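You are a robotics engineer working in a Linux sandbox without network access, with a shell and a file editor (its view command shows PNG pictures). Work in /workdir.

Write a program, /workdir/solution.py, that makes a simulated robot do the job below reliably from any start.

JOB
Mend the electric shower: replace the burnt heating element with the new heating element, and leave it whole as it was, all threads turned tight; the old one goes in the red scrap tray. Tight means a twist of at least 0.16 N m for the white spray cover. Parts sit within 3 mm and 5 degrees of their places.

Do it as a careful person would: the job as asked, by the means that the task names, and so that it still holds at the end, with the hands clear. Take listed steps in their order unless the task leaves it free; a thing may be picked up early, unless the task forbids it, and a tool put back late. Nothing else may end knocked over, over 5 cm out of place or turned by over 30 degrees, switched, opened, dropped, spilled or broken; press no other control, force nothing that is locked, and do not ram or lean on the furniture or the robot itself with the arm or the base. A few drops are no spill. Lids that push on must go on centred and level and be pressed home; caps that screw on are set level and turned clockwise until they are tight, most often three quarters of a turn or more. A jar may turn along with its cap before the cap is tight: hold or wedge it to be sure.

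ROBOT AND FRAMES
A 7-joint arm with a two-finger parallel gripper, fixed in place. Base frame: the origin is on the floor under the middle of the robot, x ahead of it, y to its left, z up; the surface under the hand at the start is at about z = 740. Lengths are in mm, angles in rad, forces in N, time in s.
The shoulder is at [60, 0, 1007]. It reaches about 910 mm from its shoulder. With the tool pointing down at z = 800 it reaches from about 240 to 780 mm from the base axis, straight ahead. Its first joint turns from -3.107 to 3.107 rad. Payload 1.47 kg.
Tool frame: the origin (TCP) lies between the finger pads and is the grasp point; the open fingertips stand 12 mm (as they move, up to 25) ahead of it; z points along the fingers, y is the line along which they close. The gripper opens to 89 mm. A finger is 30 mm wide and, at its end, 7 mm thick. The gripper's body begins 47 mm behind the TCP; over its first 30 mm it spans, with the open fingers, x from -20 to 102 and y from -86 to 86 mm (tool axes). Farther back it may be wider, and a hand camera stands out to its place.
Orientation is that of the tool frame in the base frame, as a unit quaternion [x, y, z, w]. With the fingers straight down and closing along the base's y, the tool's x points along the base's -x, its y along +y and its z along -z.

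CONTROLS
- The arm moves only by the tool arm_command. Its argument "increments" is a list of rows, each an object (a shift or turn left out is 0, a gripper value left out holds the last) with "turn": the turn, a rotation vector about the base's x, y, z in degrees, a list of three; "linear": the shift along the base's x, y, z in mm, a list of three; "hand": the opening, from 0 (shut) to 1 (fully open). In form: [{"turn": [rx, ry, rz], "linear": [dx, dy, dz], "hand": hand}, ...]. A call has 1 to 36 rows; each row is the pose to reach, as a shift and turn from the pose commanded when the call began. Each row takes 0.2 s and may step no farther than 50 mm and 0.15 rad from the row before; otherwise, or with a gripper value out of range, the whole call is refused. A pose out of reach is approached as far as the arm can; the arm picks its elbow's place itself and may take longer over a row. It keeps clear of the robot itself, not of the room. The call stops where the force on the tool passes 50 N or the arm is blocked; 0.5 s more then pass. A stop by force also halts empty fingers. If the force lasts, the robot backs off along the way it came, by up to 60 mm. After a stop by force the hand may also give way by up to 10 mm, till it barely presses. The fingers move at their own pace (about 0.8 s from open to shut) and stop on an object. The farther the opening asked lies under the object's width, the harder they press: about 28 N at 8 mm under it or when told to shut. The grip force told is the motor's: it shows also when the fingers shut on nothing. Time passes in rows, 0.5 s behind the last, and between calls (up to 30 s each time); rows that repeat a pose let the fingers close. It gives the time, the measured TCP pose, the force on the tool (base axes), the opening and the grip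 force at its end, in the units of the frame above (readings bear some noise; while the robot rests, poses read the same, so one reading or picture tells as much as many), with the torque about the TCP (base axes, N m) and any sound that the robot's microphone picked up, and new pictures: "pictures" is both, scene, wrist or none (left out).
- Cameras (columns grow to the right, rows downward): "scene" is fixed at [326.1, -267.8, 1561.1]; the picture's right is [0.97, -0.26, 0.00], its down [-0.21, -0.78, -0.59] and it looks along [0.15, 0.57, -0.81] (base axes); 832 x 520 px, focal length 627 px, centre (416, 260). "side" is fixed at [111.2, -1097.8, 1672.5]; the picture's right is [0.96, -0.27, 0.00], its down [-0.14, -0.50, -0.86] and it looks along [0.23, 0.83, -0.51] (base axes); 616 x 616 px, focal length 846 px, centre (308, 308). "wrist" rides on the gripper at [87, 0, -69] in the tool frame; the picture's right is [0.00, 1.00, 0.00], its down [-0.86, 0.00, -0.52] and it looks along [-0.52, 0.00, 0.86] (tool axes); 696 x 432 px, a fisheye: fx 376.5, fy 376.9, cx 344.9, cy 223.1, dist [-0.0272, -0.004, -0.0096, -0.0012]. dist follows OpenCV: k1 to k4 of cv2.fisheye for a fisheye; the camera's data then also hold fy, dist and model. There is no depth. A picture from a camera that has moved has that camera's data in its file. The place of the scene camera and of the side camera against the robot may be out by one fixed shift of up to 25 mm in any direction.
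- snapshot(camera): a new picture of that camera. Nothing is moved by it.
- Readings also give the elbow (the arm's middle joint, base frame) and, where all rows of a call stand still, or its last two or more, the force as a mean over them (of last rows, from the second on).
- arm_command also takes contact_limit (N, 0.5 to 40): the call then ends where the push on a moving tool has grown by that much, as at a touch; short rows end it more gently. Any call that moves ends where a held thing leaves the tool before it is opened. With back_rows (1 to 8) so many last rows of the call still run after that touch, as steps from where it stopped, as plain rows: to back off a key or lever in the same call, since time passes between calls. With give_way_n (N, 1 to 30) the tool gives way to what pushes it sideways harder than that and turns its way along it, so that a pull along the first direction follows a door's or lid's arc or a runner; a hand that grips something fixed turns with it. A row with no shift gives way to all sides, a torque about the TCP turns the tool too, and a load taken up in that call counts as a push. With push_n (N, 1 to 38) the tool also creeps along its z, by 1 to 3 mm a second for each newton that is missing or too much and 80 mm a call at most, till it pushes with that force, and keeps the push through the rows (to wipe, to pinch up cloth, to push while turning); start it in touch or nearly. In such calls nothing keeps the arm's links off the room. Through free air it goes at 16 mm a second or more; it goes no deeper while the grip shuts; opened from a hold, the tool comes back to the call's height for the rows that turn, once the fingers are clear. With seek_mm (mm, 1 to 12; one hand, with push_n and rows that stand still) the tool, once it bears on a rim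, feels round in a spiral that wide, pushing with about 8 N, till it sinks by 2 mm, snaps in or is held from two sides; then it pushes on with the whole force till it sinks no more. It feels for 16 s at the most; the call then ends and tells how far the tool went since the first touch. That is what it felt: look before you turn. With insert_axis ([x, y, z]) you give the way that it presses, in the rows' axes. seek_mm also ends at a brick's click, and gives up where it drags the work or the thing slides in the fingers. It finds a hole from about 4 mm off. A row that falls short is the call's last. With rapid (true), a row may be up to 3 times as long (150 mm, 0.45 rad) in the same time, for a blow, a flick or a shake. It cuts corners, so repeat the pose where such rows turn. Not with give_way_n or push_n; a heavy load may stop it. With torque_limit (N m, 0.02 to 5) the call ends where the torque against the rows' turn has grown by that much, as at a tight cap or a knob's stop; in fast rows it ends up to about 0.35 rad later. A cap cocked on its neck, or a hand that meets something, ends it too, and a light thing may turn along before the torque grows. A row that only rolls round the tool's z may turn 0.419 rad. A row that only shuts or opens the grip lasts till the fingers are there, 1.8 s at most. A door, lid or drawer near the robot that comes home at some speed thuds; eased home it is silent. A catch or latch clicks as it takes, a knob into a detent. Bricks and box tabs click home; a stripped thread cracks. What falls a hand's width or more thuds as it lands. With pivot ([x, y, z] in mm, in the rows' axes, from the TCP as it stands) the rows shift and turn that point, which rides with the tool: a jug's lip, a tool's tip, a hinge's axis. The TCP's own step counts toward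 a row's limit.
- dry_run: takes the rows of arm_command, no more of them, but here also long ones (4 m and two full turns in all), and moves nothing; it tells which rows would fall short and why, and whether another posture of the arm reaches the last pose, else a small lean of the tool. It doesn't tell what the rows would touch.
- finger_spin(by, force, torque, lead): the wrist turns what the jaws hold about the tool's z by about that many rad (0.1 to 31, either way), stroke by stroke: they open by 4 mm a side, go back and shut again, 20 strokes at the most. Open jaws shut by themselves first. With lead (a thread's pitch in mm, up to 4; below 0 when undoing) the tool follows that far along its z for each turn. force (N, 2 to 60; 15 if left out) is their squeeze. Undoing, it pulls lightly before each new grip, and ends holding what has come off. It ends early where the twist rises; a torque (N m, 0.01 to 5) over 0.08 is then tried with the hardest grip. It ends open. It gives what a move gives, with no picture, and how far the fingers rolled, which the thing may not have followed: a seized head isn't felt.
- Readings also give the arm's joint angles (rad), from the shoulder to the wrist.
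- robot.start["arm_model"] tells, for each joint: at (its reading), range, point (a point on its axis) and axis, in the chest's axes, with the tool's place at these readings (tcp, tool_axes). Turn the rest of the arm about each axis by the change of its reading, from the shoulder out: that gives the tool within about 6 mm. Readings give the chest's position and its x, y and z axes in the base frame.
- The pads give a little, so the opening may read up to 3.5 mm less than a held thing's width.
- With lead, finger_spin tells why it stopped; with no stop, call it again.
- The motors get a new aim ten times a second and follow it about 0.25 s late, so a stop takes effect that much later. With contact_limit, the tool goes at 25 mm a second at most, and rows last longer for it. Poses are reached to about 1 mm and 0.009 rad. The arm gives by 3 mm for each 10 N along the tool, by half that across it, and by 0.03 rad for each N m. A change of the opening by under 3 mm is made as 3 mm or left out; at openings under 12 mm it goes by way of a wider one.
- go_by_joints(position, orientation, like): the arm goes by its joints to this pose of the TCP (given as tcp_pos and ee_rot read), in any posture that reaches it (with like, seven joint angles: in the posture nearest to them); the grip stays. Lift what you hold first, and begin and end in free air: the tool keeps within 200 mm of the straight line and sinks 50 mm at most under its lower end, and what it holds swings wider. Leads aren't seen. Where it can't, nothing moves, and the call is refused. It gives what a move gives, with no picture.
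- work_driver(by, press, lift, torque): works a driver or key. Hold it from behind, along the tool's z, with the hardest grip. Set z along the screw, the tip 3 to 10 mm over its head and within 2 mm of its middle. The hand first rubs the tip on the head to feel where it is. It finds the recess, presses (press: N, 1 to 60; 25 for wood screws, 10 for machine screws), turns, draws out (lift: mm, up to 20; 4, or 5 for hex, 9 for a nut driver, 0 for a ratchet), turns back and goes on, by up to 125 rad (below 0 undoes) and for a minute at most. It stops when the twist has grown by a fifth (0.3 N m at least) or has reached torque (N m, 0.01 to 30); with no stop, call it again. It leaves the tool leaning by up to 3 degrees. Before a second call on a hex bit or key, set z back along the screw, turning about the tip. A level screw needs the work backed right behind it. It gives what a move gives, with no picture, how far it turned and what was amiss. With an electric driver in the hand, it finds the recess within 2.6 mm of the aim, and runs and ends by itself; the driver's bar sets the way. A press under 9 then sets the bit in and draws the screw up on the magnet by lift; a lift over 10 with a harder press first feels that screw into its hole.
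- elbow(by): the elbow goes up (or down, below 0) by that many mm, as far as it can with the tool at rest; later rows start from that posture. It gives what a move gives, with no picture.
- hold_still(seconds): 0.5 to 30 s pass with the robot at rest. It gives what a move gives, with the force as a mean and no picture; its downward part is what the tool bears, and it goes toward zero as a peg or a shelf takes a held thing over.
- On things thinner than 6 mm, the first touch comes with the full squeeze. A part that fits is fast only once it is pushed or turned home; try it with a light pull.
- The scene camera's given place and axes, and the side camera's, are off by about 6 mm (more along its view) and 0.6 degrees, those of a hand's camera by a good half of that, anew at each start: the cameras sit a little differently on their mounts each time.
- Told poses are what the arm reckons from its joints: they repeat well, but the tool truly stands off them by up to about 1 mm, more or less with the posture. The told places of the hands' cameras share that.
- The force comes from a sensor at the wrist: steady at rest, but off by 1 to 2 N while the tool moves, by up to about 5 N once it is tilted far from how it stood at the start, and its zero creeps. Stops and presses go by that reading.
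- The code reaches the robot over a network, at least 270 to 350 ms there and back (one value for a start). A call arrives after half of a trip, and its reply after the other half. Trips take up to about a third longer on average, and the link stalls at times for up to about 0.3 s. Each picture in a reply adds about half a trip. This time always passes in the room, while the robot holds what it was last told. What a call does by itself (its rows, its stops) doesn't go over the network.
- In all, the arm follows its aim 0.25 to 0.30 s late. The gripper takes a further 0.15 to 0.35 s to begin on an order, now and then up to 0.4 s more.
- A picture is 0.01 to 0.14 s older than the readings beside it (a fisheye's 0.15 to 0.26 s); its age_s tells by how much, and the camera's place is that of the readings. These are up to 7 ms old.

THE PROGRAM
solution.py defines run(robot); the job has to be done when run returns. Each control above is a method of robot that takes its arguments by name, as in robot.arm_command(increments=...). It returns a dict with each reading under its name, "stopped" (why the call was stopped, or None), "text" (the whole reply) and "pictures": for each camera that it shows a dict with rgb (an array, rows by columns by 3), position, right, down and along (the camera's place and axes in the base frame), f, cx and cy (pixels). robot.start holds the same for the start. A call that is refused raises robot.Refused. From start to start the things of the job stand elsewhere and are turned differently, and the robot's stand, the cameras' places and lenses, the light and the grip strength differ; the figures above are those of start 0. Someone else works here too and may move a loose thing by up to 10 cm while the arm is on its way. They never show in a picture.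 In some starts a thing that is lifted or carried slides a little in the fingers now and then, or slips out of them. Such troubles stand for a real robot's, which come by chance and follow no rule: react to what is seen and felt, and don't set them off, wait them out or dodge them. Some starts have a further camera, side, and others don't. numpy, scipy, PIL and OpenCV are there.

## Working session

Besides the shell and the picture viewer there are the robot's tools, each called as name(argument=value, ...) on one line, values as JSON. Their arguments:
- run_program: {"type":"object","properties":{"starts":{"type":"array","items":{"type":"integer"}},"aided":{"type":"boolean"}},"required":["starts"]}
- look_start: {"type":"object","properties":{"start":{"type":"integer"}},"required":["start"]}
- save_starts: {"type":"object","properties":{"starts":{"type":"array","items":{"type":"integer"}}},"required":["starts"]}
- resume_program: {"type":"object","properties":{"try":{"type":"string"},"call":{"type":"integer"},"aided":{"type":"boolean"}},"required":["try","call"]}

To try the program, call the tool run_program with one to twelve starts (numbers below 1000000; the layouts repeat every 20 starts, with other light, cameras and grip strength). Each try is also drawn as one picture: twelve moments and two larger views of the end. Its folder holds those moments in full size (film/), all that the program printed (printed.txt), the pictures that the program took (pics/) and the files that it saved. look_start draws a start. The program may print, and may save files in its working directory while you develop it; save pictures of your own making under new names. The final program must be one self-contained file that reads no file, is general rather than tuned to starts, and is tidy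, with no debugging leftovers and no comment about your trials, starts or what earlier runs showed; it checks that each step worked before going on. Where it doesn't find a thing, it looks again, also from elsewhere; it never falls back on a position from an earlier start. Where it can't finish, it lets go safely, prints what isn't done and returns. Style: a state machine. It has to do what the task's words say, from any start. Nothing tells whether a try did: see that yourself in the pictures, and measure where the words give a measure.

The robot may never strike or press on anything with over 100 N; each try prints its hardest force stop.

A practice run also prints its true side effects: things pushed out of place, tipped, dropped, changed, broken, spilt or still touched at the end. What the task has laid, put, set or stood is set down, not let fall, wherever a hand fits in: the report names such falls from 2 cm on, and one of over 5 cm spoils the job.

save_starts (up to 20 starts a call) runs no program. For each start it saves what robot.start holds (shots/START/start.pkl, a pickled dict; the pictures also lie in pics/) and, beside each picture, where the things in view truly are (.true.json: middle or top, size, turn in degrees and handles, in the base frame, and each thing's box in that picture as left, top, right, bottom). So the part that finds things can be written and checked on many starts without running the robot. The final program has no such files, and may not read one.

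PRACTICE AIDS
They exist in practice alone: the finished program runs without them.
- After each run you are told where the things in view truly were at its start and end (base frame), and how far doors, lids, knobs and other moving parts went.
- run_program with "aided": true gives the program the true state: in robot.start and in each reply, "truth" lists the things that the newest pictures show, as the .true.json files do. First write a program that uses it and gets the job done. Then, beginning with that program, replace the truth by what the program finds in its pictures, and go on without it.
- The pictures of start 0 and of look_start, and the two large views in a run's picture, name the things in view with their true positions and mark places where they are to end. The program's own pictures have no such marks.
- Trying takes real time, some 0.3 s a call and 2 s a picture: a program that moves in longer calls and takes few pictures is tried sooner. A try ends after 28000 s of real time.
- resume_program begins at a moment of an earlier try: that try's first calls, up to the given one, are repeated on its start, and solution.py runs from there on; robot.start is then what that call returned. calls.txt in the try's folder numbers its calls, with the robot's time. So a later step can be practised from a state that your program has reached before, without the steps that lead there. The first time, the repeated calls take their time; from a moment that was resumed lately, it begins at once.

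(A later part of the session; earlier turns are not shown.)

View /workdir/tmp/a.png

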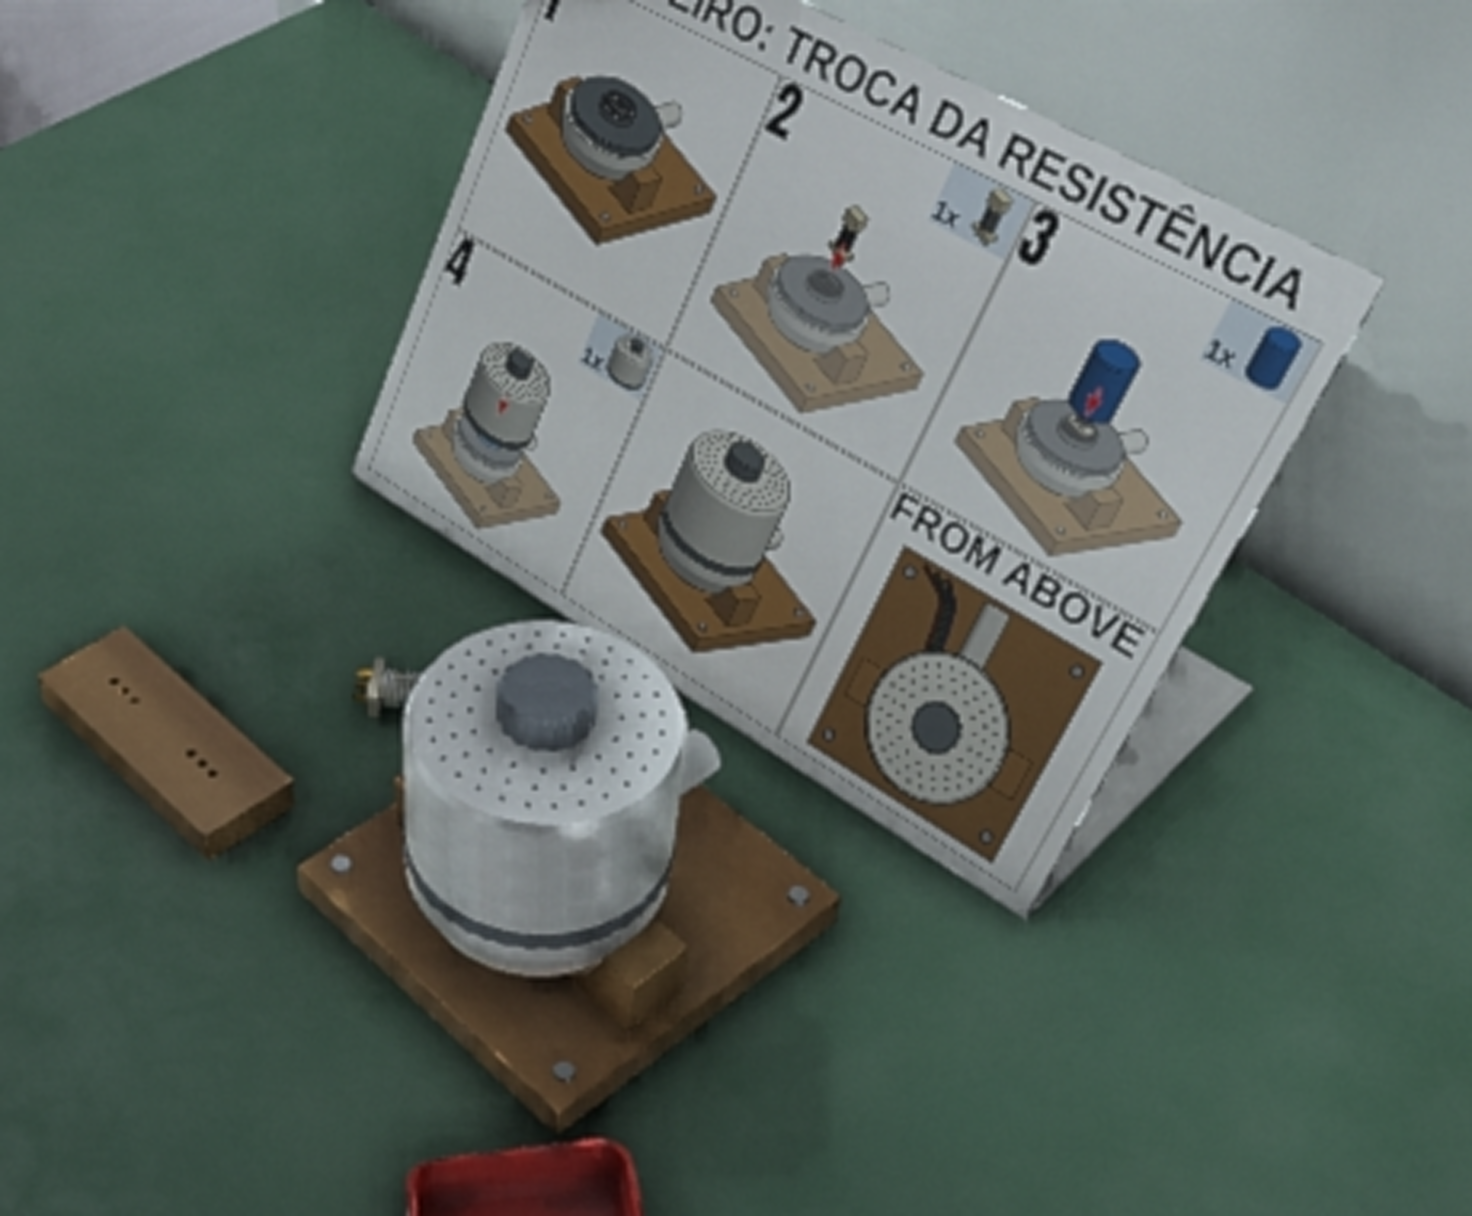

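View /workdir/tmp/m_wrist_0.png

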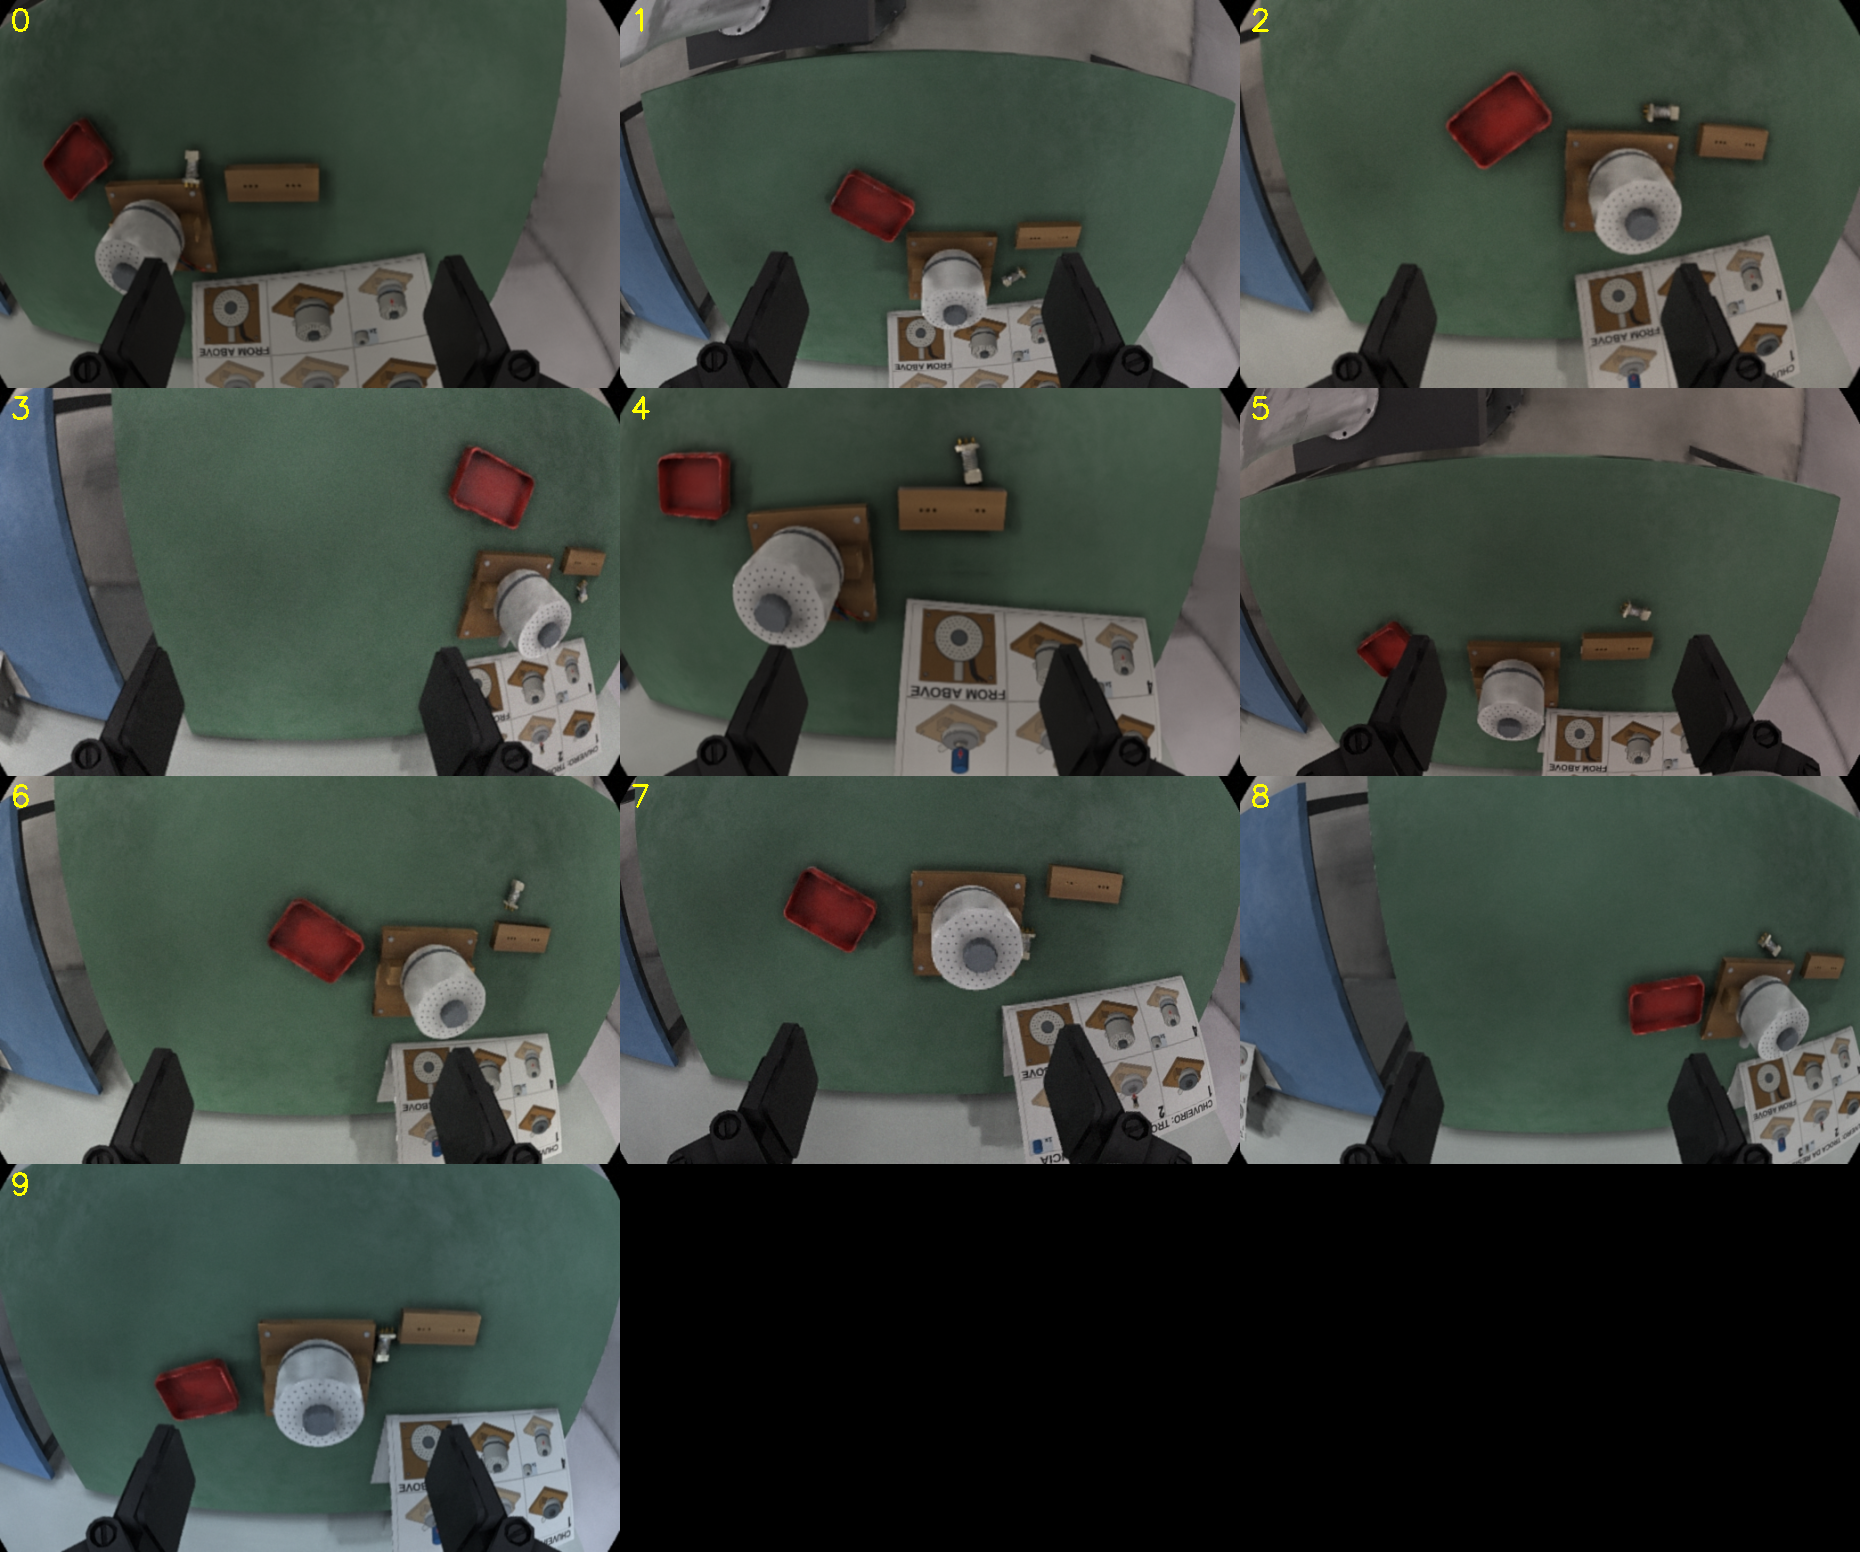

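```bash
mkdir -p /workdir/dev && cd /workdir/dev && cat > explib.py <<'EOF'
import numpy as np, cv2, pickle
from scipy.spatial.transform import Rotation as Rot
np.set_printoptions(precision=2, suppress=True, linewidth=160)
R0 = np.diag([-1.0, 1.0, -1.0])
def rz(d): return Rot.from_euler('z', d, degrees=True).as_matrix()
def ry(d): return Rot.from_euler('y', d, degrees=True).as_matrix()
def rx(d): return Rot.from_euler('x', d, degrees=True).as_matrix()
def down(yaw=0.0, pitch=0.0):
    return rz(yaw) @ R0 @ ry(pitch)
class Arm:
    def __init__(s, robot):
        s.r = robot; s.n = 0; s.log=[]; s.take(robot.start); s.cp = s.p.copy(); s.cR = s.R.copy()
    def take(s, d):
        s.last = d
        s.p = np.array(d['tcp_pos'], float); s.R = Rot.from_quat(d['ee_rot']).as_matrix()
        return d
    def say(s, tag=''):
        print('--', tag, s.last['text'].replace('\n', ' | ').split('| elbow')[0], '| STOP', s.last['stopped'])
    def full(s, tag=''):
        print('--', tag, s.last['text'].replace('\n', ' | '))
    def go(s, p=None, R=None, hand=None, step=40., astep=0.14, hold=0, **kw):
        p = s.cp if p is None else np.array(p, float); R = s.cR if R is None else R
        while True:
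            d = p - s.cp; w = Rot.from_matrix(R @ s.cR.T).as_rotvec()
            n = max(1, int(np.ceil(max(np.linalg.norm(d) / step, np.linalg.norm(w) / astep))))
            m = min(n, 36 - hold)
            rows = [dict(linear=(d * i / n).tolist(), turn=np.degrees(w * i / n).tolist()) for i in range(1, m + 1)]
            rows += [dict(rows[-1]) for _ in range(hold)]
            if hand is not None:
                for r in rows: r['hand'] = float(np.clip(hand / 89.0, 0, 1))
            o = s.take(s.r.arm_command(increments=rows, **kw))
            if o['stopped'] or any(k in kw for k in ('push_n', 'give_way_n')):
                s.cp = s.p.copy(); s.cR = s.R.copy(); return o
            s.cp = s.cp + d * m / n; s.cR = Rot.from_rotvec(w * m / n).as_matrix() @ s.cR
            if m == n: return o
    def sync(s): s.cp = s.p.copy(); s.cR = s.R.copy()
    def grip(s, w): return s.go(hand=w, hold=2)
    def snap(s, name, cam='wrist'):
        o = s.r.snapshot(camera=cam)
        pic = o['pictures'][cam]
        pickle.dump(dict(pic=pic, p=s.p, R=s.R, opening=s.last['opening'], truth=o.get('truth')), open(name + '.pkl', 'wb'))
        return o
def truth(d, name):
    for t in d.get('truth', []):
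        if t['name'] == name: return t
def cam_pose(target, dist, yaw, tiltcam):
    """tool pose so that the wrist camera looks at target from dist, camera axis tilted by tiltcam from straight down"""
    R = down(yaw, 31.0 - tiltcam)
    a = R @ np.array([-0.515, 0, 0.857])
    return np.array(target) - a * dist - R @ np.array([87, 0, -69.]), R
EOF
cat > e1.py <<'EOF'
def run(robot):
    a = Arm(robot)
    print(robot.start.get('truth'))
    c = np.array(truth(robot.start, 'white spray cover')['centre'])
    e = np.array(truth(robot.start, 'new heating element')['centre'])
    a.go([420, c[1]+250, 1050], down(0)); a.say()
    # leaflet
    for i,(dy,z) in enumerate([(230,900),(330,900),(430,900)]):
        p,R = cam_pose([770, c[1]+dy, z], 230, 0, 55)
        a.go(p,R,hold=2); a.say('leaf'); a.snap(f'leaf{i}')
    a.go([420, c[1]+250, 1000], down(0)); a.say()
    for i,(yaw,tc,d) in enumerate([(0,0,150),(0,31,150),(60,31,150),(-60,31,150)]):
        p,R = cam_pose(e, d, yaw, tc)
        a.go(p+[0,0,60],R); a.go(p,R,hold=2); a.say('el'); a.snap(f'el{i}'); a.go(p+[0,0,60],R)
    for i,(yaw,tc,d) in enumerate([(0,0,150),(0,31,150)]):
        p,R = cam_pose([510,c[1]+190,758], d, yaw, tc)
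        a.go(p+[0,0,60],R); a.go(p,R,hold=2); a.say('bd'); a.snap(f'bd{i}'); a.go(p+[0,0,60],R)
    a.go([500,c[1]+190,980],down(0))
    for i,(yaw,tc,d) in enumerate([(0,0,170),(0,31,170)]):
        p,R = cam_pose([c[0],c[1],897], d, yaw, tc)
        a.go(p,R,hold=2); a.say('cv'); a.snap(f'cv{i}')
    a.go([c[0],c[1],940],down(0),hand=70); a.say()
    a.go([c[0],c[1],895],hold=2,contact_limit=10); a.say(); a.snap('g0')
    a.grip(0); a.full('grip'); a.snap('g1'); a.snap('g1s','scene')
EOF
cat explib.py e1.py > ../solution.py
```

```text
(no output)
```

run_program(starts=[6], aided=true)

```text
start 6: the program ran to its end; ended at 63 s after 43 calls; force stops 2, the hardest at 72 N; side effects: shower cover is still touched; picture: runs/002_start6/film.png
truly, at the start (base frame, mm): new heating element middle [434.0, 400.0, 749.0], turned -102.0 degrees; white spray cover middle [570.0, 250.0, 850.0], turned -90.0 degrees; red scrap tray top [527.0, 59.0, 744.0], turned -125.0 degrees; red scrap tray middle [527.0, 59.0, 754.0], turned -125.0 degrees
truly, at the end (base frame, mm): new heating element middle [434.0, 400.0, 749.0], turned -102.0 degrees; white spray cover middle [570.0, 250.0, 850.0], turned -90.0 degrees; red scrap tray top [527.0, 59.0, 744.0], turned -125.0 degrees; element board middle [510.0, 440.0, 749.0], turned -90.0 degrees; red scrap tray middle [527.0, 59.0, 754.0], turned -125.0 degrees; leaflet middle [853.0, 424.0, 873.0], turned -91.0 degrees
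367]  | STOP None
-- bd t: 43.2 | tcp_pos: [476.7, 251.5, 856.7] | ee_rot: [0.016, 0.964, 0.009, -0.266] | force: [-1.4, -0.8, 3.9] | wrist_torque: [-0.02, -0.49, -0.06] | opening: 88.8 | grasp_force: 0.0 | joint angles: [2.761, -0.934, -2.002, 1.58, -0.45, 1.545, -2.262]  | STOP stopped in row 3: the force on the tool passed its limit at 72 N (the readings are from after the stop); the commanded pose is now the measured one
-- bd t: 48.5 | tcp_pos: [513.2, 398.7, 811.5] | ee_rot: [0.005, 0.997, -0.001, -0.077] | force: [-0.7, -0.2, -0.5] | mean force: [-0.52, 0.18, -0.77] | wrist_torque: [0.04, -0.09, 0.0] | opening: 88.8 | grasp_force: 0.0 | joint angles: [3.044, -1.339, -1.702, 1.384, -1.173, 1.538, -1.88]  | STOP None
-- cv t: 53.2 | tcp_pos: [555.9, 309.6, 902.1] | ee_rot: [0.009, 0.978, 0.002, -0.208] | force: [-7.6, 4.6, 5.2] | wrist_torque: [-0.15, 0.02, -0.29] | opening: 88.3 | grasp_force: 0.0 | joint angles: [3.063, -1.281, -1.642, 0.96, -0.944, 1.925, -2.155]  | STOP None
-- cv t: 55.7 | tcp_pos: [520.4, 305.6, 909.8] | ee_rot: [0.005, 0.998, 0.0, 0.064] | force: [-0.2, 0.3, -0.2] | mean force: [-0.38, 0.52, -0.21] | wrist_torque: [-0.04, -0.03, 0.0] | opening: 88.8 | grasp_force: 0.0 | joint angles: [2.63, -1.114, -1.515, 1.824, -1.239, 1.475, -1.812]  | STOP None
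--  t: 57.8 | tcp_pos: [520.6, 303.5, 894.7] | ee_rot: [0.01, 0.997, -0.021, 0.073] | force: [-6.6, -12.9, 33.8] | wrist_torque: [-1.74, 0.0, -0.15] | opening: 76.4 | grasp_force: 17.8 | joint angles: [2.655, -1.103, -1.557, 1.829, -1.265, 1.475, -1.785]  | STOP None
--  t: 59.2 | tcp_pos: [519.4, 304.4, 895.6] | ee_rot: [0.012, 0.997, -0.031, 0.076] | force: [-5.4, -0.5, 6.7] | wrist_torque: [-0.37, 0.0, -0.18] | opening: 70.5 | grasp_force: 2.8 | joint angles: [2.67, -1.082, -1.567, 1.82, -1.257, 1.485, -1.777]  | STOP stopped in row 1: the force on the tool changed by as much as was asked; the commanded pose now lies on the row's line, as far along as the tool got
-- grip t: 62.1 | tcp_pos: [520.9, 303.8, 893.6] | ee_rot: [0.011, 0.997, -0.024, 0.075] | force: [-1.0, 0.9, 0.0] | mean force: [-3.1, -1.51, 5.23] | wrist_torque: [-0.03, -0.08, 0.01] | opening: 0.0 | grasp_force: 20.8 | joint angles: [2.66, -1.089, -1.566, 1.829, -1.262, 1.47, -1.782] | elbow: [314.0, -74.0, 1143.0] | joints allow a turn about the tool's z of: [5.061, -1.222] | chest position: [-0.0, -0.1, 1007.2] | chest axes: [[1.0, 0.0, 0.0], [0.0, 1.0, 0.0], [0.0, 0.0, 1.0]] | stops so far: 2, the hardest at 72 N
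```

```bash
cd /workdir/runs/002_start6; ls . pics film; cat printed.txt | cut -c1-420; cat calls.txt | cut -c1-200
```

```text
.:
bd0.pkl
bd1.pkl
calls.txt
cv0.pkl
cv1.pkl
el0.pkl
el1.pkl
el2.pkl
el3.pkl
film
film.png
g0.pkl
g1.pkl
g1s.pkl
leaf0.pkl
leaf1.pkl
leaf2.pkl
pics
printed.txt
solution.py

film:
00_0s.png
01_7s.png
02_15s.png
03_20s.png
04_25s.png
05_31s.png
06_42s.png
07_48s.png
08_54s.png
09_59s.png
10_63s.png
11_63s.png

pics:
000_scene.json
000_scene.png
000_side.json
000_side.png
000_wrist.json
000_wrist.png
004_wrist.json
004_wrist.png
006_wrist.json
006_wrist.png
008_wrist.json
008_wrist.png
013_wrist.json
013_wrist.png
018_wrist.json
018_wrist.png
023_wrist.json
023_wrist.png
029_wrist.json
029_wrist.png
034_wrist.json
034_wrist.png
039_wrist.json
039_wrist.png
043_wrist.json
043_wrist.png
046_wrist.json
046_wrist.png
050_wrist.json
050_wrist.png
052_wrist.json
052_wrist.png
053_scene.json
053_scene.png
[{'name': 'new heating element', 'centre': [434.0, 400.0, 749.0], 'size': [26.0, 18.0, 54.0], 'yaw': -102.0, 'tilt': 90, 'foot_top_z': [740.0, 758.0]}, {'name': 'white spray cover', 'centre': [570.0, 250.0, 850.0], 'size': [113.0, 113.0, 95.0], 'yaw': -90.0, 'tilt': 0, 'foot_top_z': [802.0, 897.0]}, {'name': 'red scrap tray', 'top': [527.0, 59.0, 744.0], 'size': [124.0, 84.0], 'yaw': -125.0}, {'name': 'red scrap tray
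--  t: 3.9 | tcp_pos: [419.9, 500.1, 1050.5] | ee_rot: [0.0, 1.0, 0.0, -0.002] | force: [-0.3, -0.3, 0.1] | wrist_torque: [0.04, -0.04, 0.01] | opening: 88.8 | grasp_force: 0.1 | joint angles: [1.384, 0.644, -0.766, 1.049, 0.433, 1.599, -2.403]  | STOP None
-- leaf t: 7.0 | tcp_pos: [611.2, 484.7, 1016.7] | ee_rot: [-0.001, 0.989, 0.002, 0.148] | force: [-0.5, 0.2, 0.1] | wrist_torque: [-0.04, -0.06, -0.01] | opening: 88.8 | grasp_force: 0.0 | joint angles: [0.937, 1.056, -0.688, 0.435, 0.417, 1.497, -2.491]  | STOP None
-- leaf t: 8.9 | tcp_pos: [609.9, 486.9, 1015.7] | ee_rot: [-0.001, 0.989, 0.003, 0.149] | force: [-0.7, 0.2, 0.2] | wrist_torque: [-0.03, -0.1, 0.0] | opening: 88.8 | grasp_force: 0.1 | joint angles: [0.923, 1.038, -0.574, 0.449, 0.311, 1.478, -2.466]  | STOP None
-- leaf t: 10.4 | tcp_pos: [609.3, 487.7, 1015.5] | ee_rot: [-0.001, 0.989, 0.002, 0.149] | force: [-1.2, 0.0, 0.2] | wrist_torque: [0.0, -0.17, 0.01] | opening: 88.8 | grasp_force: 0.1 | joint angles: [0.92, 1.045, -0.574, 0.435, 0.311, 1.485, -2.464]  | STOP None
--  t: 14.6 | tcp_pos: [340.9, 309.0, 1011.1] | ee_rot: [-0.001, 0.998, 0.002, -0.059] | force: [-0.3, -0.3, -0.2] | wrist_torque: [0.04, -0.05, -0.01] | opening: 88.8 | grasp_force: 0.1 | joint angles: [1.337, -0.157, -0.515, 2.049, 0.014, 1.306, -2.318]  | STOP None
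-- el t: 18.5 | tcp_pos: [393.9, 208.9, 806.2] | ee_rot: [-0.001, 0.946, 0.004, -0.324] | force: [-0.7, -0.9, -1.0] | mean force: [-0.31, -0.91, -1.39] | wrist_torque: [0.14, 0.01, -0.09] | opening: 88.8 | grasp_force: 0.1 | joint angles: [0.941, 0.546, -0.597, 1.918, 0.497, 1.457, -3.065]  | STOP None
-- el t: 23.5 | tcp_pos: [364.6, 207.7, 820.0] | ee_rot: [0.0, 0.998, 0.001, -0.059] | force: [-0.4, 0.4, -0.1] | mean force: [-0.08, 0.21, -0.39] | wrist_torque: [-0.05, -0.06, 0.01] | opening: 88.8 | grasp_force: 0.0 | joint angles: [1.147, -0.009, -0.578, 2.506, 0.089, 0.745, -2.641]  | STOP None
-- el t: 29.4 | tcp_pos: [359.5, 216.5, 819.9] | ee_rot: [-0.499, 0.865, -0.029, -0.051] | force: [-0.6, -0.1, -0.3] | mean force: [-0.04, 0.13, -0.76] | wrist_torque: [0.02, -0.09, 0.01] | opening: 88.8 | grasp_force: 0.0 | joint angles: [2.244, -0.675, -1.566, 2.431, -0.848, 1.052, -2.904]  | STOP None
-- el t: 36.6 | tcp_pos: [359.6, 200.2, 819.9] | ee_rot: [0.499, 0.864, 0.032, -0.05] | force: [-0.6, 0.4, 0.1] | mean force: [-0.38, 0.46, -0.55] | wrist_torque: [-0.05, -0.1, 0.0] | opening: 88.8 | grasp_force: 0.0 | joint angles: [1.763, -0.288, -1.269, 2.628, -0.272, 0.616, -1.367]  | STOP None
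-- bd t: 43.2 | tcp_pos: [476.7, 251.5, 856.7] | ee_rot: [0.016, 0.964, 0.009, -0.266] | force: [-1.4, -0.8, 3.9] | wrist_torque: [-0.02, -0.49, -0.06] | opening: 88.8 | grasp_force: 0.0 | joint angles: [2.761, -0.934, -2.002, 1.58, -0.45, 1.545, -2.262]  | STOP stopped in row 3: the force on the tool passed its limit at 72 N (the readings are from after the stop); the commanded pose is now the measured one
-- bd t: 48.5 | tcp_pos: [513.2, 398.7, 811.5] | ee_rot: [0.005, 0.997, -0.001, -0.077] | force: [-0.7, -0.2, -0.5] | mean force: [-0.52, 0.18, -0.77] | wrist_torque: [0.04, -0.09, 0.0] | opening: 88.8 | grasp_force: 0.0 | joint angles: [3.044, -1.339, -1.702, 1.384, -1.173, 1.538, -1.88]  | STOP None
-- cv t: 53.2 | tcp_pos: [555.9, 309.6, 902.1] | ee_rot: [0.009, 0.978, 0.002, -0.208] | force: [-7.6, 4.6, 5.2] | wrist_torque: [-0.15, 0.02, -0.29] | opening: 88.3 | grasp_force: 0.0 | joint angles: [3.063, -1.281, -1.642, 0.96, -0.944, 1.925, -2.155]  | STOP None
-- cv t: 55.7 | tcp_pos: [520.4, 305.6, 909.8] | ee_rot: [0.005, 0.998, 0.0, 0.064] | force: [-0.2, 0.3, -0.2] | mean force: [-0.38, 0.52, -0.21] | wrist_torque: [-0.04, -0.03, 0.0] | opening: 88.8 | grasp_force: 0.0 | joint angles: [2.63, -1.114, -1.515, 1.824, -1.239, 1.475, -1.812]  | STOP None
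--  t: 57.8 | tcp_pos: [520.6, 303.5, 894.7] | ee_rot: [0.01, 0.997, -0.021, 0.073] | force: [-6.6, -12.9, 33.8] | wrist_torque: [-1.74, 0.0, -0.15] | opening: 76.4 | grasp_force: 17.8 | joint angles: [2.655, -1.103, -1.557, 1.829, -1.265, 1.475, -1.785]  | STOP None
--  t: 59.2 | tcp_pos: [519.4, 304.4, 895.6] | ee_rot: [0.012, 0.997, -0.031, 0.076] | force: [-5.4, -0.5, 6.7] | wrist_torque: [-0.37, 0.0, -0.18] | opening: 70.5 | grasp_force: 2.8 | joint angles: [2.67, -1.082, -1.567, 1.82, -1.257, 1.485, -1.777]  | STOP stopped in row 1: the force on the tool changed by as much as was asked; the commanded pose now lies on the row's line, as far along as the tool got
-- grip t: 62.1 | tcp_pos: [520.9, 303.8, 893.6] | ee_rot: [0.011, 0.997, -0.024, 0.075] | force: [-1.0, 0.9, 0.0] | mean force: [-3.1, -1.51, 5.23] | wrist_torque: [-0.03, -0.08, 0.01] | opening: 0.0 | grasp_force: 20.8 | joint angles: [2.66, -1.089, -1.566, 1.829, -1.262, 1.47, -1.782] | elbow: [314.0, -74.0, 1143.0] | joints allow a turn about the tool's z of: [5.061, -1.222] | chest position: [-0.0, -0.1, 1007.2]
1 3.9 s arm_command
2 7.0 s arm_command
3 7.3 s snapshot
4 8.9 s arm_command
5 9.2 s snapshot
6 10.4 s arm_command
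7 10.8 s snapshot
8 14.6 s arm_command
9 16.8 s arm_command
10 18.5 s arm_command
11 18.8 s snapshot
12 20.2 s arm_command
13 21.9 s arm_command
14 23.5 s arm_command
15 23.9 s snapshot
16 25.3 s arm_command
17 27.7 s arm_command
18 29.4 s arm_command
19 29.7 s snapshot
20 31.1 s arm_command
21 35.0 s arm_command
22 36.6 s arm_command
23 37.0 s snapshot
24 38.4 s arm_command
25 41.9 s arm_command
26 43.2 s arm_command
27 43.5 s snapshot
28 45.1 s arm_command
29 46.8 s arm_command
30 48.5 s arm_command
31 48.8 s snapshot
32 50.4 s arm_command
33 51.7 s arm_command
34 53.2 s arm_command
35 53.5 s snapshot
36 55.7 s arm_command
37 56.0 s snapshot
38 57.8 s arm_command
39 59.2 s arm_command
40 59.5 s snapshot
41 62.1 s arm_command
42 62.5 s snapshot
43 62.9 s snapshot
```

View /workdir/runs/002_start6/film.png

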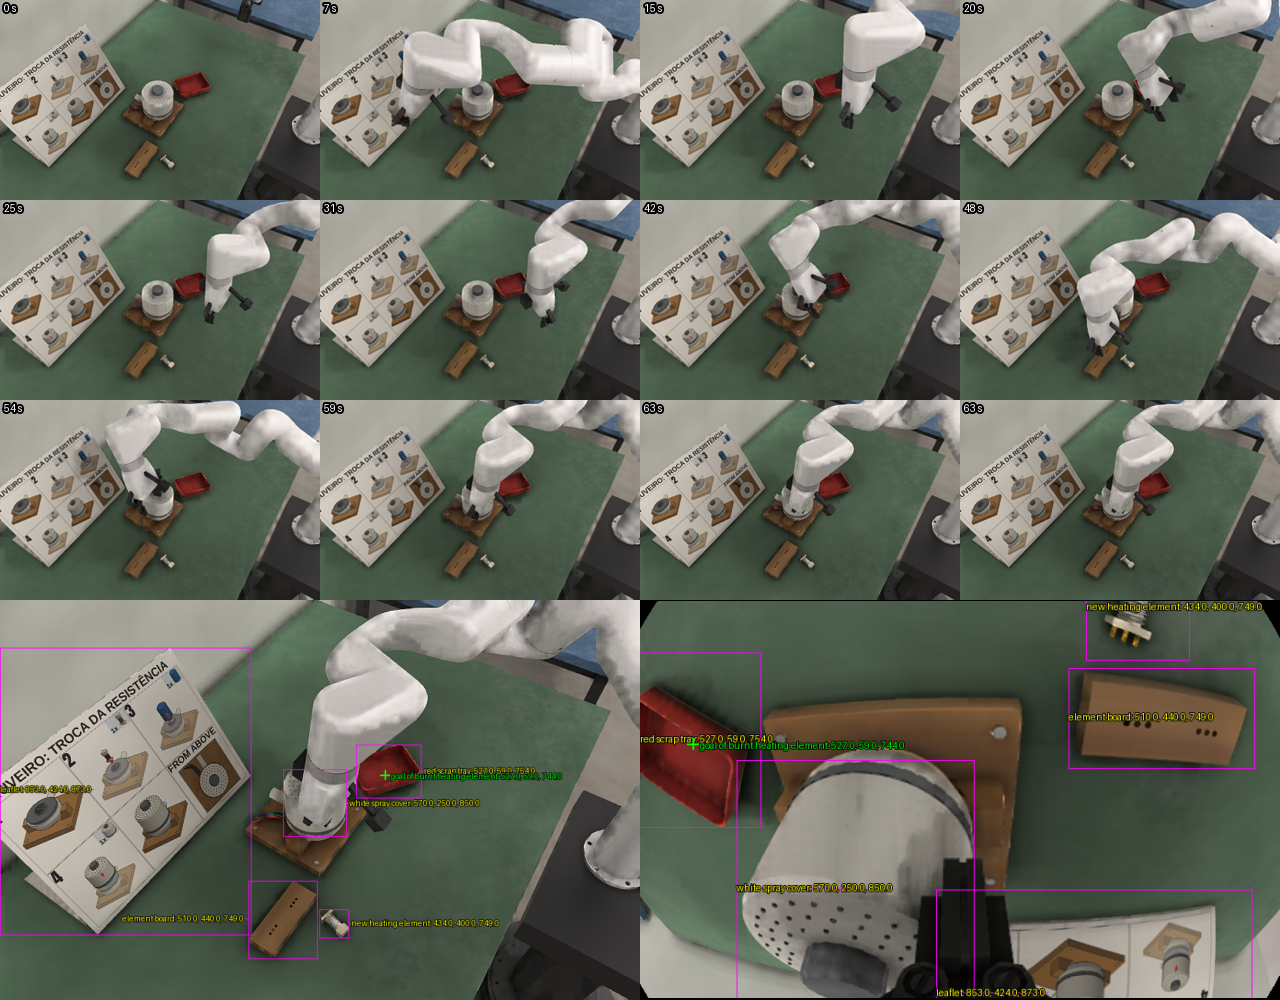

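```bash
cd /workdir/dev && python3 - <<'EOF'
s=open('explib.py').read()
s=s.replace("""            if m == n: return o
""","""            if np.linalg.norm(s.cp - s.p) > 8 or Rot.from_matrix(s.cR @ s.R.T).magnitude() > 0.05:
                s.full('SHORT'); s.sync(); return o
            if m == n: return o
""")
s=s.replace("""        print('--', tag, s.last['text'].replace('\\n', ' | ').split('| elbow')[0], '| STOP', s.last['stopped'])""",
"""        d = s.last
        print('--', tag, 't', d['t'], 'p', s.p, 'err', s.p - s.cp, 'aerr', np.degrees(Rot.from_matrix(s.R @ s.cR.T).as_rotvec()), 'F', d.get('mean force', d['force']), 'T', d['wrist_torque'], 'op', d['opening'], 'gf', d['grasp_force'], 'q', d['joint angles'], 'STOP', d['stopped'], d.get('sound', ''))""")
open('explib.py','w').write(s)
EOF
cat > e1.py <<'EOF'
def run(robot):
    a = Arm(robot)
    c = np.array(truth(robot.start, 'white spray cover')['centre'])
    e = np.array(truth(robot.start, 'new heating element')['centre'])
    a.go([420, c[1]+150, 1000], down(0)); a.say(); print(list(a.last.keys()))
    for i,(yaw,tc,d) in enumerate([(0,0,150),(0,31,150),(60,31,150),(-60,31,150)]):
        p,R = cam_pose(e, d, yaw, tc)
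        a.go(p+[0,0,60],R); a.go(p,R,hold=2); a.say('el'); a.snap(f'el{i}'); a.go(p+[0,0,60],R)
    for i,(yaw,tc,d) in enumerate([(0,0,150),(0,31,150)]):
        p,R = cam_pose([510,c[1]+190,758], d, yaw, tc)
        a.go(p+[0,0,60],R); a.go(p,R,hold=2); a.say('bd'); a.snap(f'bd{i}'); a.go(p+[0,0,60],R)
    a.go([500,c[1]+190,980],down(0))
    for i,(yaw,tc,d) in enumerate([(0,0,170),(0,31,170)]):
        p,R = cam_pose([c[0],c[1],897], d, yaw, tc)
        a.go(p,R,hold=2); a.say('cv'); a.snap(f'cv{i}')
    a.go([c[0],c[1],940],down(0),hand=70); a.say()
    a.go([c[0],c[1],900],hold=2,contact_limit=10); a.say(); a.snap('g0')
    a.grip(0); a.full('grip'); a.snap('g1'); a.snap('g1s','scene')
EOF
cat explib.py e1.py > ../solution.py
```

```text
(no output)
```

run_program(starts=[6], aided=true)

```text
start 6: the program ran to its end; ended at 56 s after 36 calls; force stops 0; side effects: shower cover is still touched; picture: runs/003_start6/film.png
truly, at the start (base frame, mm): new heating element middle [434.0, 400.0, 749.0], turned -102.0 degrees; white spray cover middle [570.0, 250.0, 850.0], turned -90.0 degrees; red scrap tray top [527.0, 59.0, 744.0], turned -125.0 degrees; red scrap tray middle [527.0, 59.0, 754.0], turned -125.0 degrees
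truly, at the end (base frame, mm): new heating element middle [434.0, 400.0, 749.0], turned -102.0 degrees; white spray cover middle [570.0, 250.0, 850.0], turned -90.0 degrees; red scrap tray top [527.0, 59.0, 744.0], turned -125.0 degrees; red scrap tray middle [527.0, 59.0, 754.0], turned -125.0 degrees; element board middle [510.0, 440.0, 749.0], turned -90.0 degrees; leaflet middle [853.0, 424.0, 873.0], turned -91.0 degrees
] | opening: 88.8 | grasp_force: 0.0 | joint angles: [0.531, 1.302, 0.586, 0.332, -0.225, 1.868, -2.19] | elbow: [299.1, 174.1, 1043.1] | out of reach, approached as far as the arm can: row 1 (row 1: the arm is stretched; short by 12.0 mm and 0.105 rad) | joints allow a turn about the tool's z of: [5.411, -0.873] | chest position: [-0.1, 0.1, 1007.0] | chest axes: [[1.0, 0.0, 0.0], [0.0, 1.0, 0.0], [0.0, 0.0, 1.0]]
-- bd t 40.0 p [519.3 440.4 817.6] err [-0.45  0.4   0.05] aerr [-0.11 -0.    0.11] F [-0.42, 0.15, -0.25] T [-0.01, 0.0, 0.0] op 88.8 gf 0.0 q [0.463, 0.77, 0.414, 1.431, -0.337, 1.012, -2.19] STOP None 
-- SHORT t: 45.2 | tcp_pos: [579.0, 299.2, 966.4] | ee_rot: [0.0, 0.98, 0.001, -0.198] | force: [-0.4, -0.2, -0.9] | wrist_torque: [0.05, 0.01, -0.01] | opening: 88.8 | grasp_force: 0.2 | joint angles: [0.337, 1.04, 0.435, 0.471, -0.154, 2.005, -2.555] | elbow: [314.2, 112.1, 1114.1] | out of reach, approached as far as the arm can: row 5 (row 5: the arm is stretched; short by 21.0 mm and 0.052 rad) | joints allow a turn about the tool's z of: [5.76, -0.524] | chest position: [-0.1, 0.1, 1007.0] | chest axes: [[1.0, -0.0001, 0.0], [0.0001, 1.0, 0.0], [0.0, 0.0, 1.0]]
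-- cv t 45.2 p [579.  299.2 966.4] err [0. 0. 0.] aerr [0. 0. 0.] F [-0.4, -0.2, -0.9] T [0.05, 0.01, -0.01] op 88.8 gf 0.2 q [0.337, 1.04, 0.435, 0.471, -0.154, 2.005, -2.555] STOP None 
-- cv t 47.7 p [569.4 250.3 974.2] err [-0.05  0.3   0.51] aerr [-0.11 -0.34  0.11] F [-0.33, 0.11, -0.48] T [-0.01, -0.09, 0.0] op 88.8 gf 0.1 q [0.138, 0.344, 0.382, 1.604, -0.14, 1.216, -2.595] STOP None 
--  t 49.8 p [569.5 250.2 939.8] err [-0.5  0.2 -0.2] aerr [-0.11 -0.34  0.11] F [-0.4, 0.0, -0.4] T [0.01, -0.05, 0.0] op 69.9 gf 0.0 q [0.136, 0.367, 0.379, 1.672, -0.152, 1.129, -2.587] STOP None 
--  t 52.6 p [569.7 250.6 900. ] err [-0.3  0.6  0. ] aerr [-0.11 -0.23  0.11] F [-0.61, 0.34, -0.2] T [-0.06, -0.11, 0.01] op 69.9 gf 0.1 q [0.138, 0.408, 0.372, 1.731, -0.173, 1.03, -2.573] STOP None 
-- grip t: 55.4 | tcp_pos: [570.3, 250.1, 903.2] | ee_rot: [-0.001, 1.0, -0.002, 0.003] | force: [-2.4, -1.3, 5.1] | mean force: [-1.61, -0.71, 3.17] | wrist_torque: [-0.28, -0.03, -0.02] | opening: 40.0 | grasp_force: 27.8 | joint angles: [0.138, 0.405, 0.372, 1.726, -0.173, 1.038, -2.573] | elbow: [215.9, 41.3, 1257.1] | joints allow a turn about the tool's z of: [5.934, -0.524] | chest position: [-0.2, -0.0, 1007.0] | chest axes: [[1.0, 0.0, 0.0002], [0.0, 1.0, 0.0001], [-0.0002, -0.0001, 1.0]]
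```

```bash
cd /workdir/dev; cat > mont.py <<'EOF'
import sys, pickle, numpy as np, cv2
def load(f):
    if f.endswith('.pkl'): return pickle.load(open(f,'rb'))['pic']['rgb'][:,:,::-1].copy()
    return cv2.imread(f)
def mont(files, cols=2, scale=1.3, crop=None, out='/workdir/tmp/a.png', gain=1.3):
    ims=[]
    for f in files:
        im=load(f) if isinstance(f,str) else f
        if crop: im=im[crop[1]:crop[3],crop[0]:crop[2]]
        im=cv2.resize(im,None,fx=scale,fy=scale,interpolation=cv2.INTER_CUBIC)
        im=np.clip(im*gain,0,255).astype(np.uint8)
        if isinstance(f,str): cv2.putText(im,'/'.join(f.split('/')[-2:])[-28:],(5,18),0,0.55,(0,255,255),1)
        ims.append(im)
    H=max(i.shape[0] for i in ims); W=max(i.shape[1] for i in ims)
    ims=[cv2.copyMakeBorder(i,0,H-i.shape[0],0,W-i.shape[1],0) for i in ims]
    while len(ims)%cols: ims.append(ims[0]*0)
    cv2.imwrite(out,np.vstack([np.hstack(ims[i:i+cols]) for i in range(0,len(ims),cols)]))
if __name__=='__main__':
    import argparse
    p=argparse.ArgumentParser(); p.add_argument('f',nargs='+'); p.add_argument('-c',type=int,default=2); p.add_argument('-s',type=float,default=1.3); p.add_argument('-r',type=int,nargs=4); p.add_argument('-o',default='/workdir/tmp/a.png'); p.add_argument('-g',type=float,default=1.3)
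    a=p.parse_args(); mont(a.f,a.c,a.s,a.r,a.o,a.g)
EOF
R=../runs/003_start6; python3 mont.py $R/el?.pkl -s 3 -r 200 110 500 330; python3 mont.py $R/bd?.pkl $R/cv?.pkl $R/g?.pkl -s 1.1 -o ../tmp/b.png; cut -c1-330 $R/printed.txt | head
```

```text
--  t 3.5 p [ 420.9  399.2 1000.6] err [ 0.9 -0.8  0.6] aerr [-0.11  0.23  0.11] F [-0.7, -0.4, 0.3] T [0.06, -0.11, 0.0] op 88.8 gf 0.1 q [1.621, 0.323, -0.918, 1.672, 0.269, 1.283, -2.492] STOP None 
['stopped', 'text', 't', 'tcp_pos', 'ee_rot', 'force', 'wrist_torque', 'opening', 'grasp_force', 'joint angles', 'elbow', "joints allow a turn about the tool's z of", 'chest position', 'chest axes', 'truth', 'pictures']
-- el t 7.6 p [473.3 399.9 795.3] err [ 0.27 -0.1   0.28] aerr [0.   0.21 0.  ] F [-0.53, -0.84, -1.04] T [0.14, -0.02, -0.06] op 88.8 gf 0.1 q [0.951, 1.023, -0.569, 1.105, 0.728, 1.658, -2.78] STOP None 
-- el t 12.8 p [443.9 399.8 808.2] err [ 0.15 -0.2  -0.35] aerr [ 0.34  0.11 -0.  ] F [-0.66, 0.05, -0.13] T [-0.01, -0.15, 0.0] op 88.8 gf 0.1 q [1.504, 0.649, -0.801, 1.85, 0.595, 0.897, -2.724] STOP None 
-- el t 20.3 p [439.4 408.5 808.4] err [ 0.52  0.06 -0.15] aerr [ 0.    0.   -0.25] F [-0.44, -0.06, -0.12] T [0.02, -0.04, 0.0] op 88.8 gf 0.1 q [0.161, 0.641, 0.761, 1.836, -0.559, 0.892, -2.998] STOP None 
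-- el t 27.8 p [439.3 391.4 808.9] err [ 0.43 -0.16  0.35] aerr [-0.16 -0.04 -0.  ] F [-0.56, 0.19, -0.42] T [-0.06, -0.08, 0.0] op 88.8 gf 0.1 q [0.389, 0.497, 0.452, 1.913, -0.298, 0.796, -1.091] STOP None 
-- SHORT t: 32.0 | tcp_pos: [528.2, 431.0, 864.1] | ee_rot: [0.101, 0.97, 0.0, -0.222] | force: [-0.8, -0.5, -0.9] | wrist_torque: [0.1, -0.04, -0.05] | opening: 88.8 | grasp_force: 0.0 | joint angles: [0.482, 1.225, 0.592, 0.49, -0.213, 1.796, -2.159] | elbow: [303.9, 161.0, 1065.1] | out of reach, approached as far as the arm 
-- SHORT t: 33.2 | tcp_pos: [528.7, 431.0, 860.7] | ee_rot: [0.093, 0.97, 0.001, -0.224] | force: [-0.5, -0.7, -0.3] | wrist_torque: [0.11, -0.04, -0.05] | opening: 88.8 | grasp_force: 0.0 | joint angles: [0.522, 1.288, 0.586, 0.363, -0.222, 1.852, -2.189] | elbow: [300.1, 171.0, 1047.1] | out of reach, approached as far as the 
-- bd t 33.2 p [528.7 431.  860.7] err [0. 0. 0.] aerr [0. 0. 0.] F [-0.5, -0.7, -0.3] T [0.11, -0.04, -0.05] op 88.8 gf 0.0 q [0.522, 1.288, 0.586, 0.363, -0.222, 1.852, -2.189] STOP None 
-- SHORT t: 35.0 | tcp_pos: [528.1, 430.2, 861.0] | ee_rot: [0.092, 0.97, 0.0, -0.225] | force: [-0.6, -0.9, -0.7] | wrist_torque: [0.15, -0.03, -0.06] | opening: 88.8 | grasp_force: 0.0 | joint angles: [0.531, 1.302, 0.586, 0.332, -0.225, 1.868, -2.19] | elbow: [299.1, 174.1, 1043.1] | out of reach, approached as far as the arm
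```

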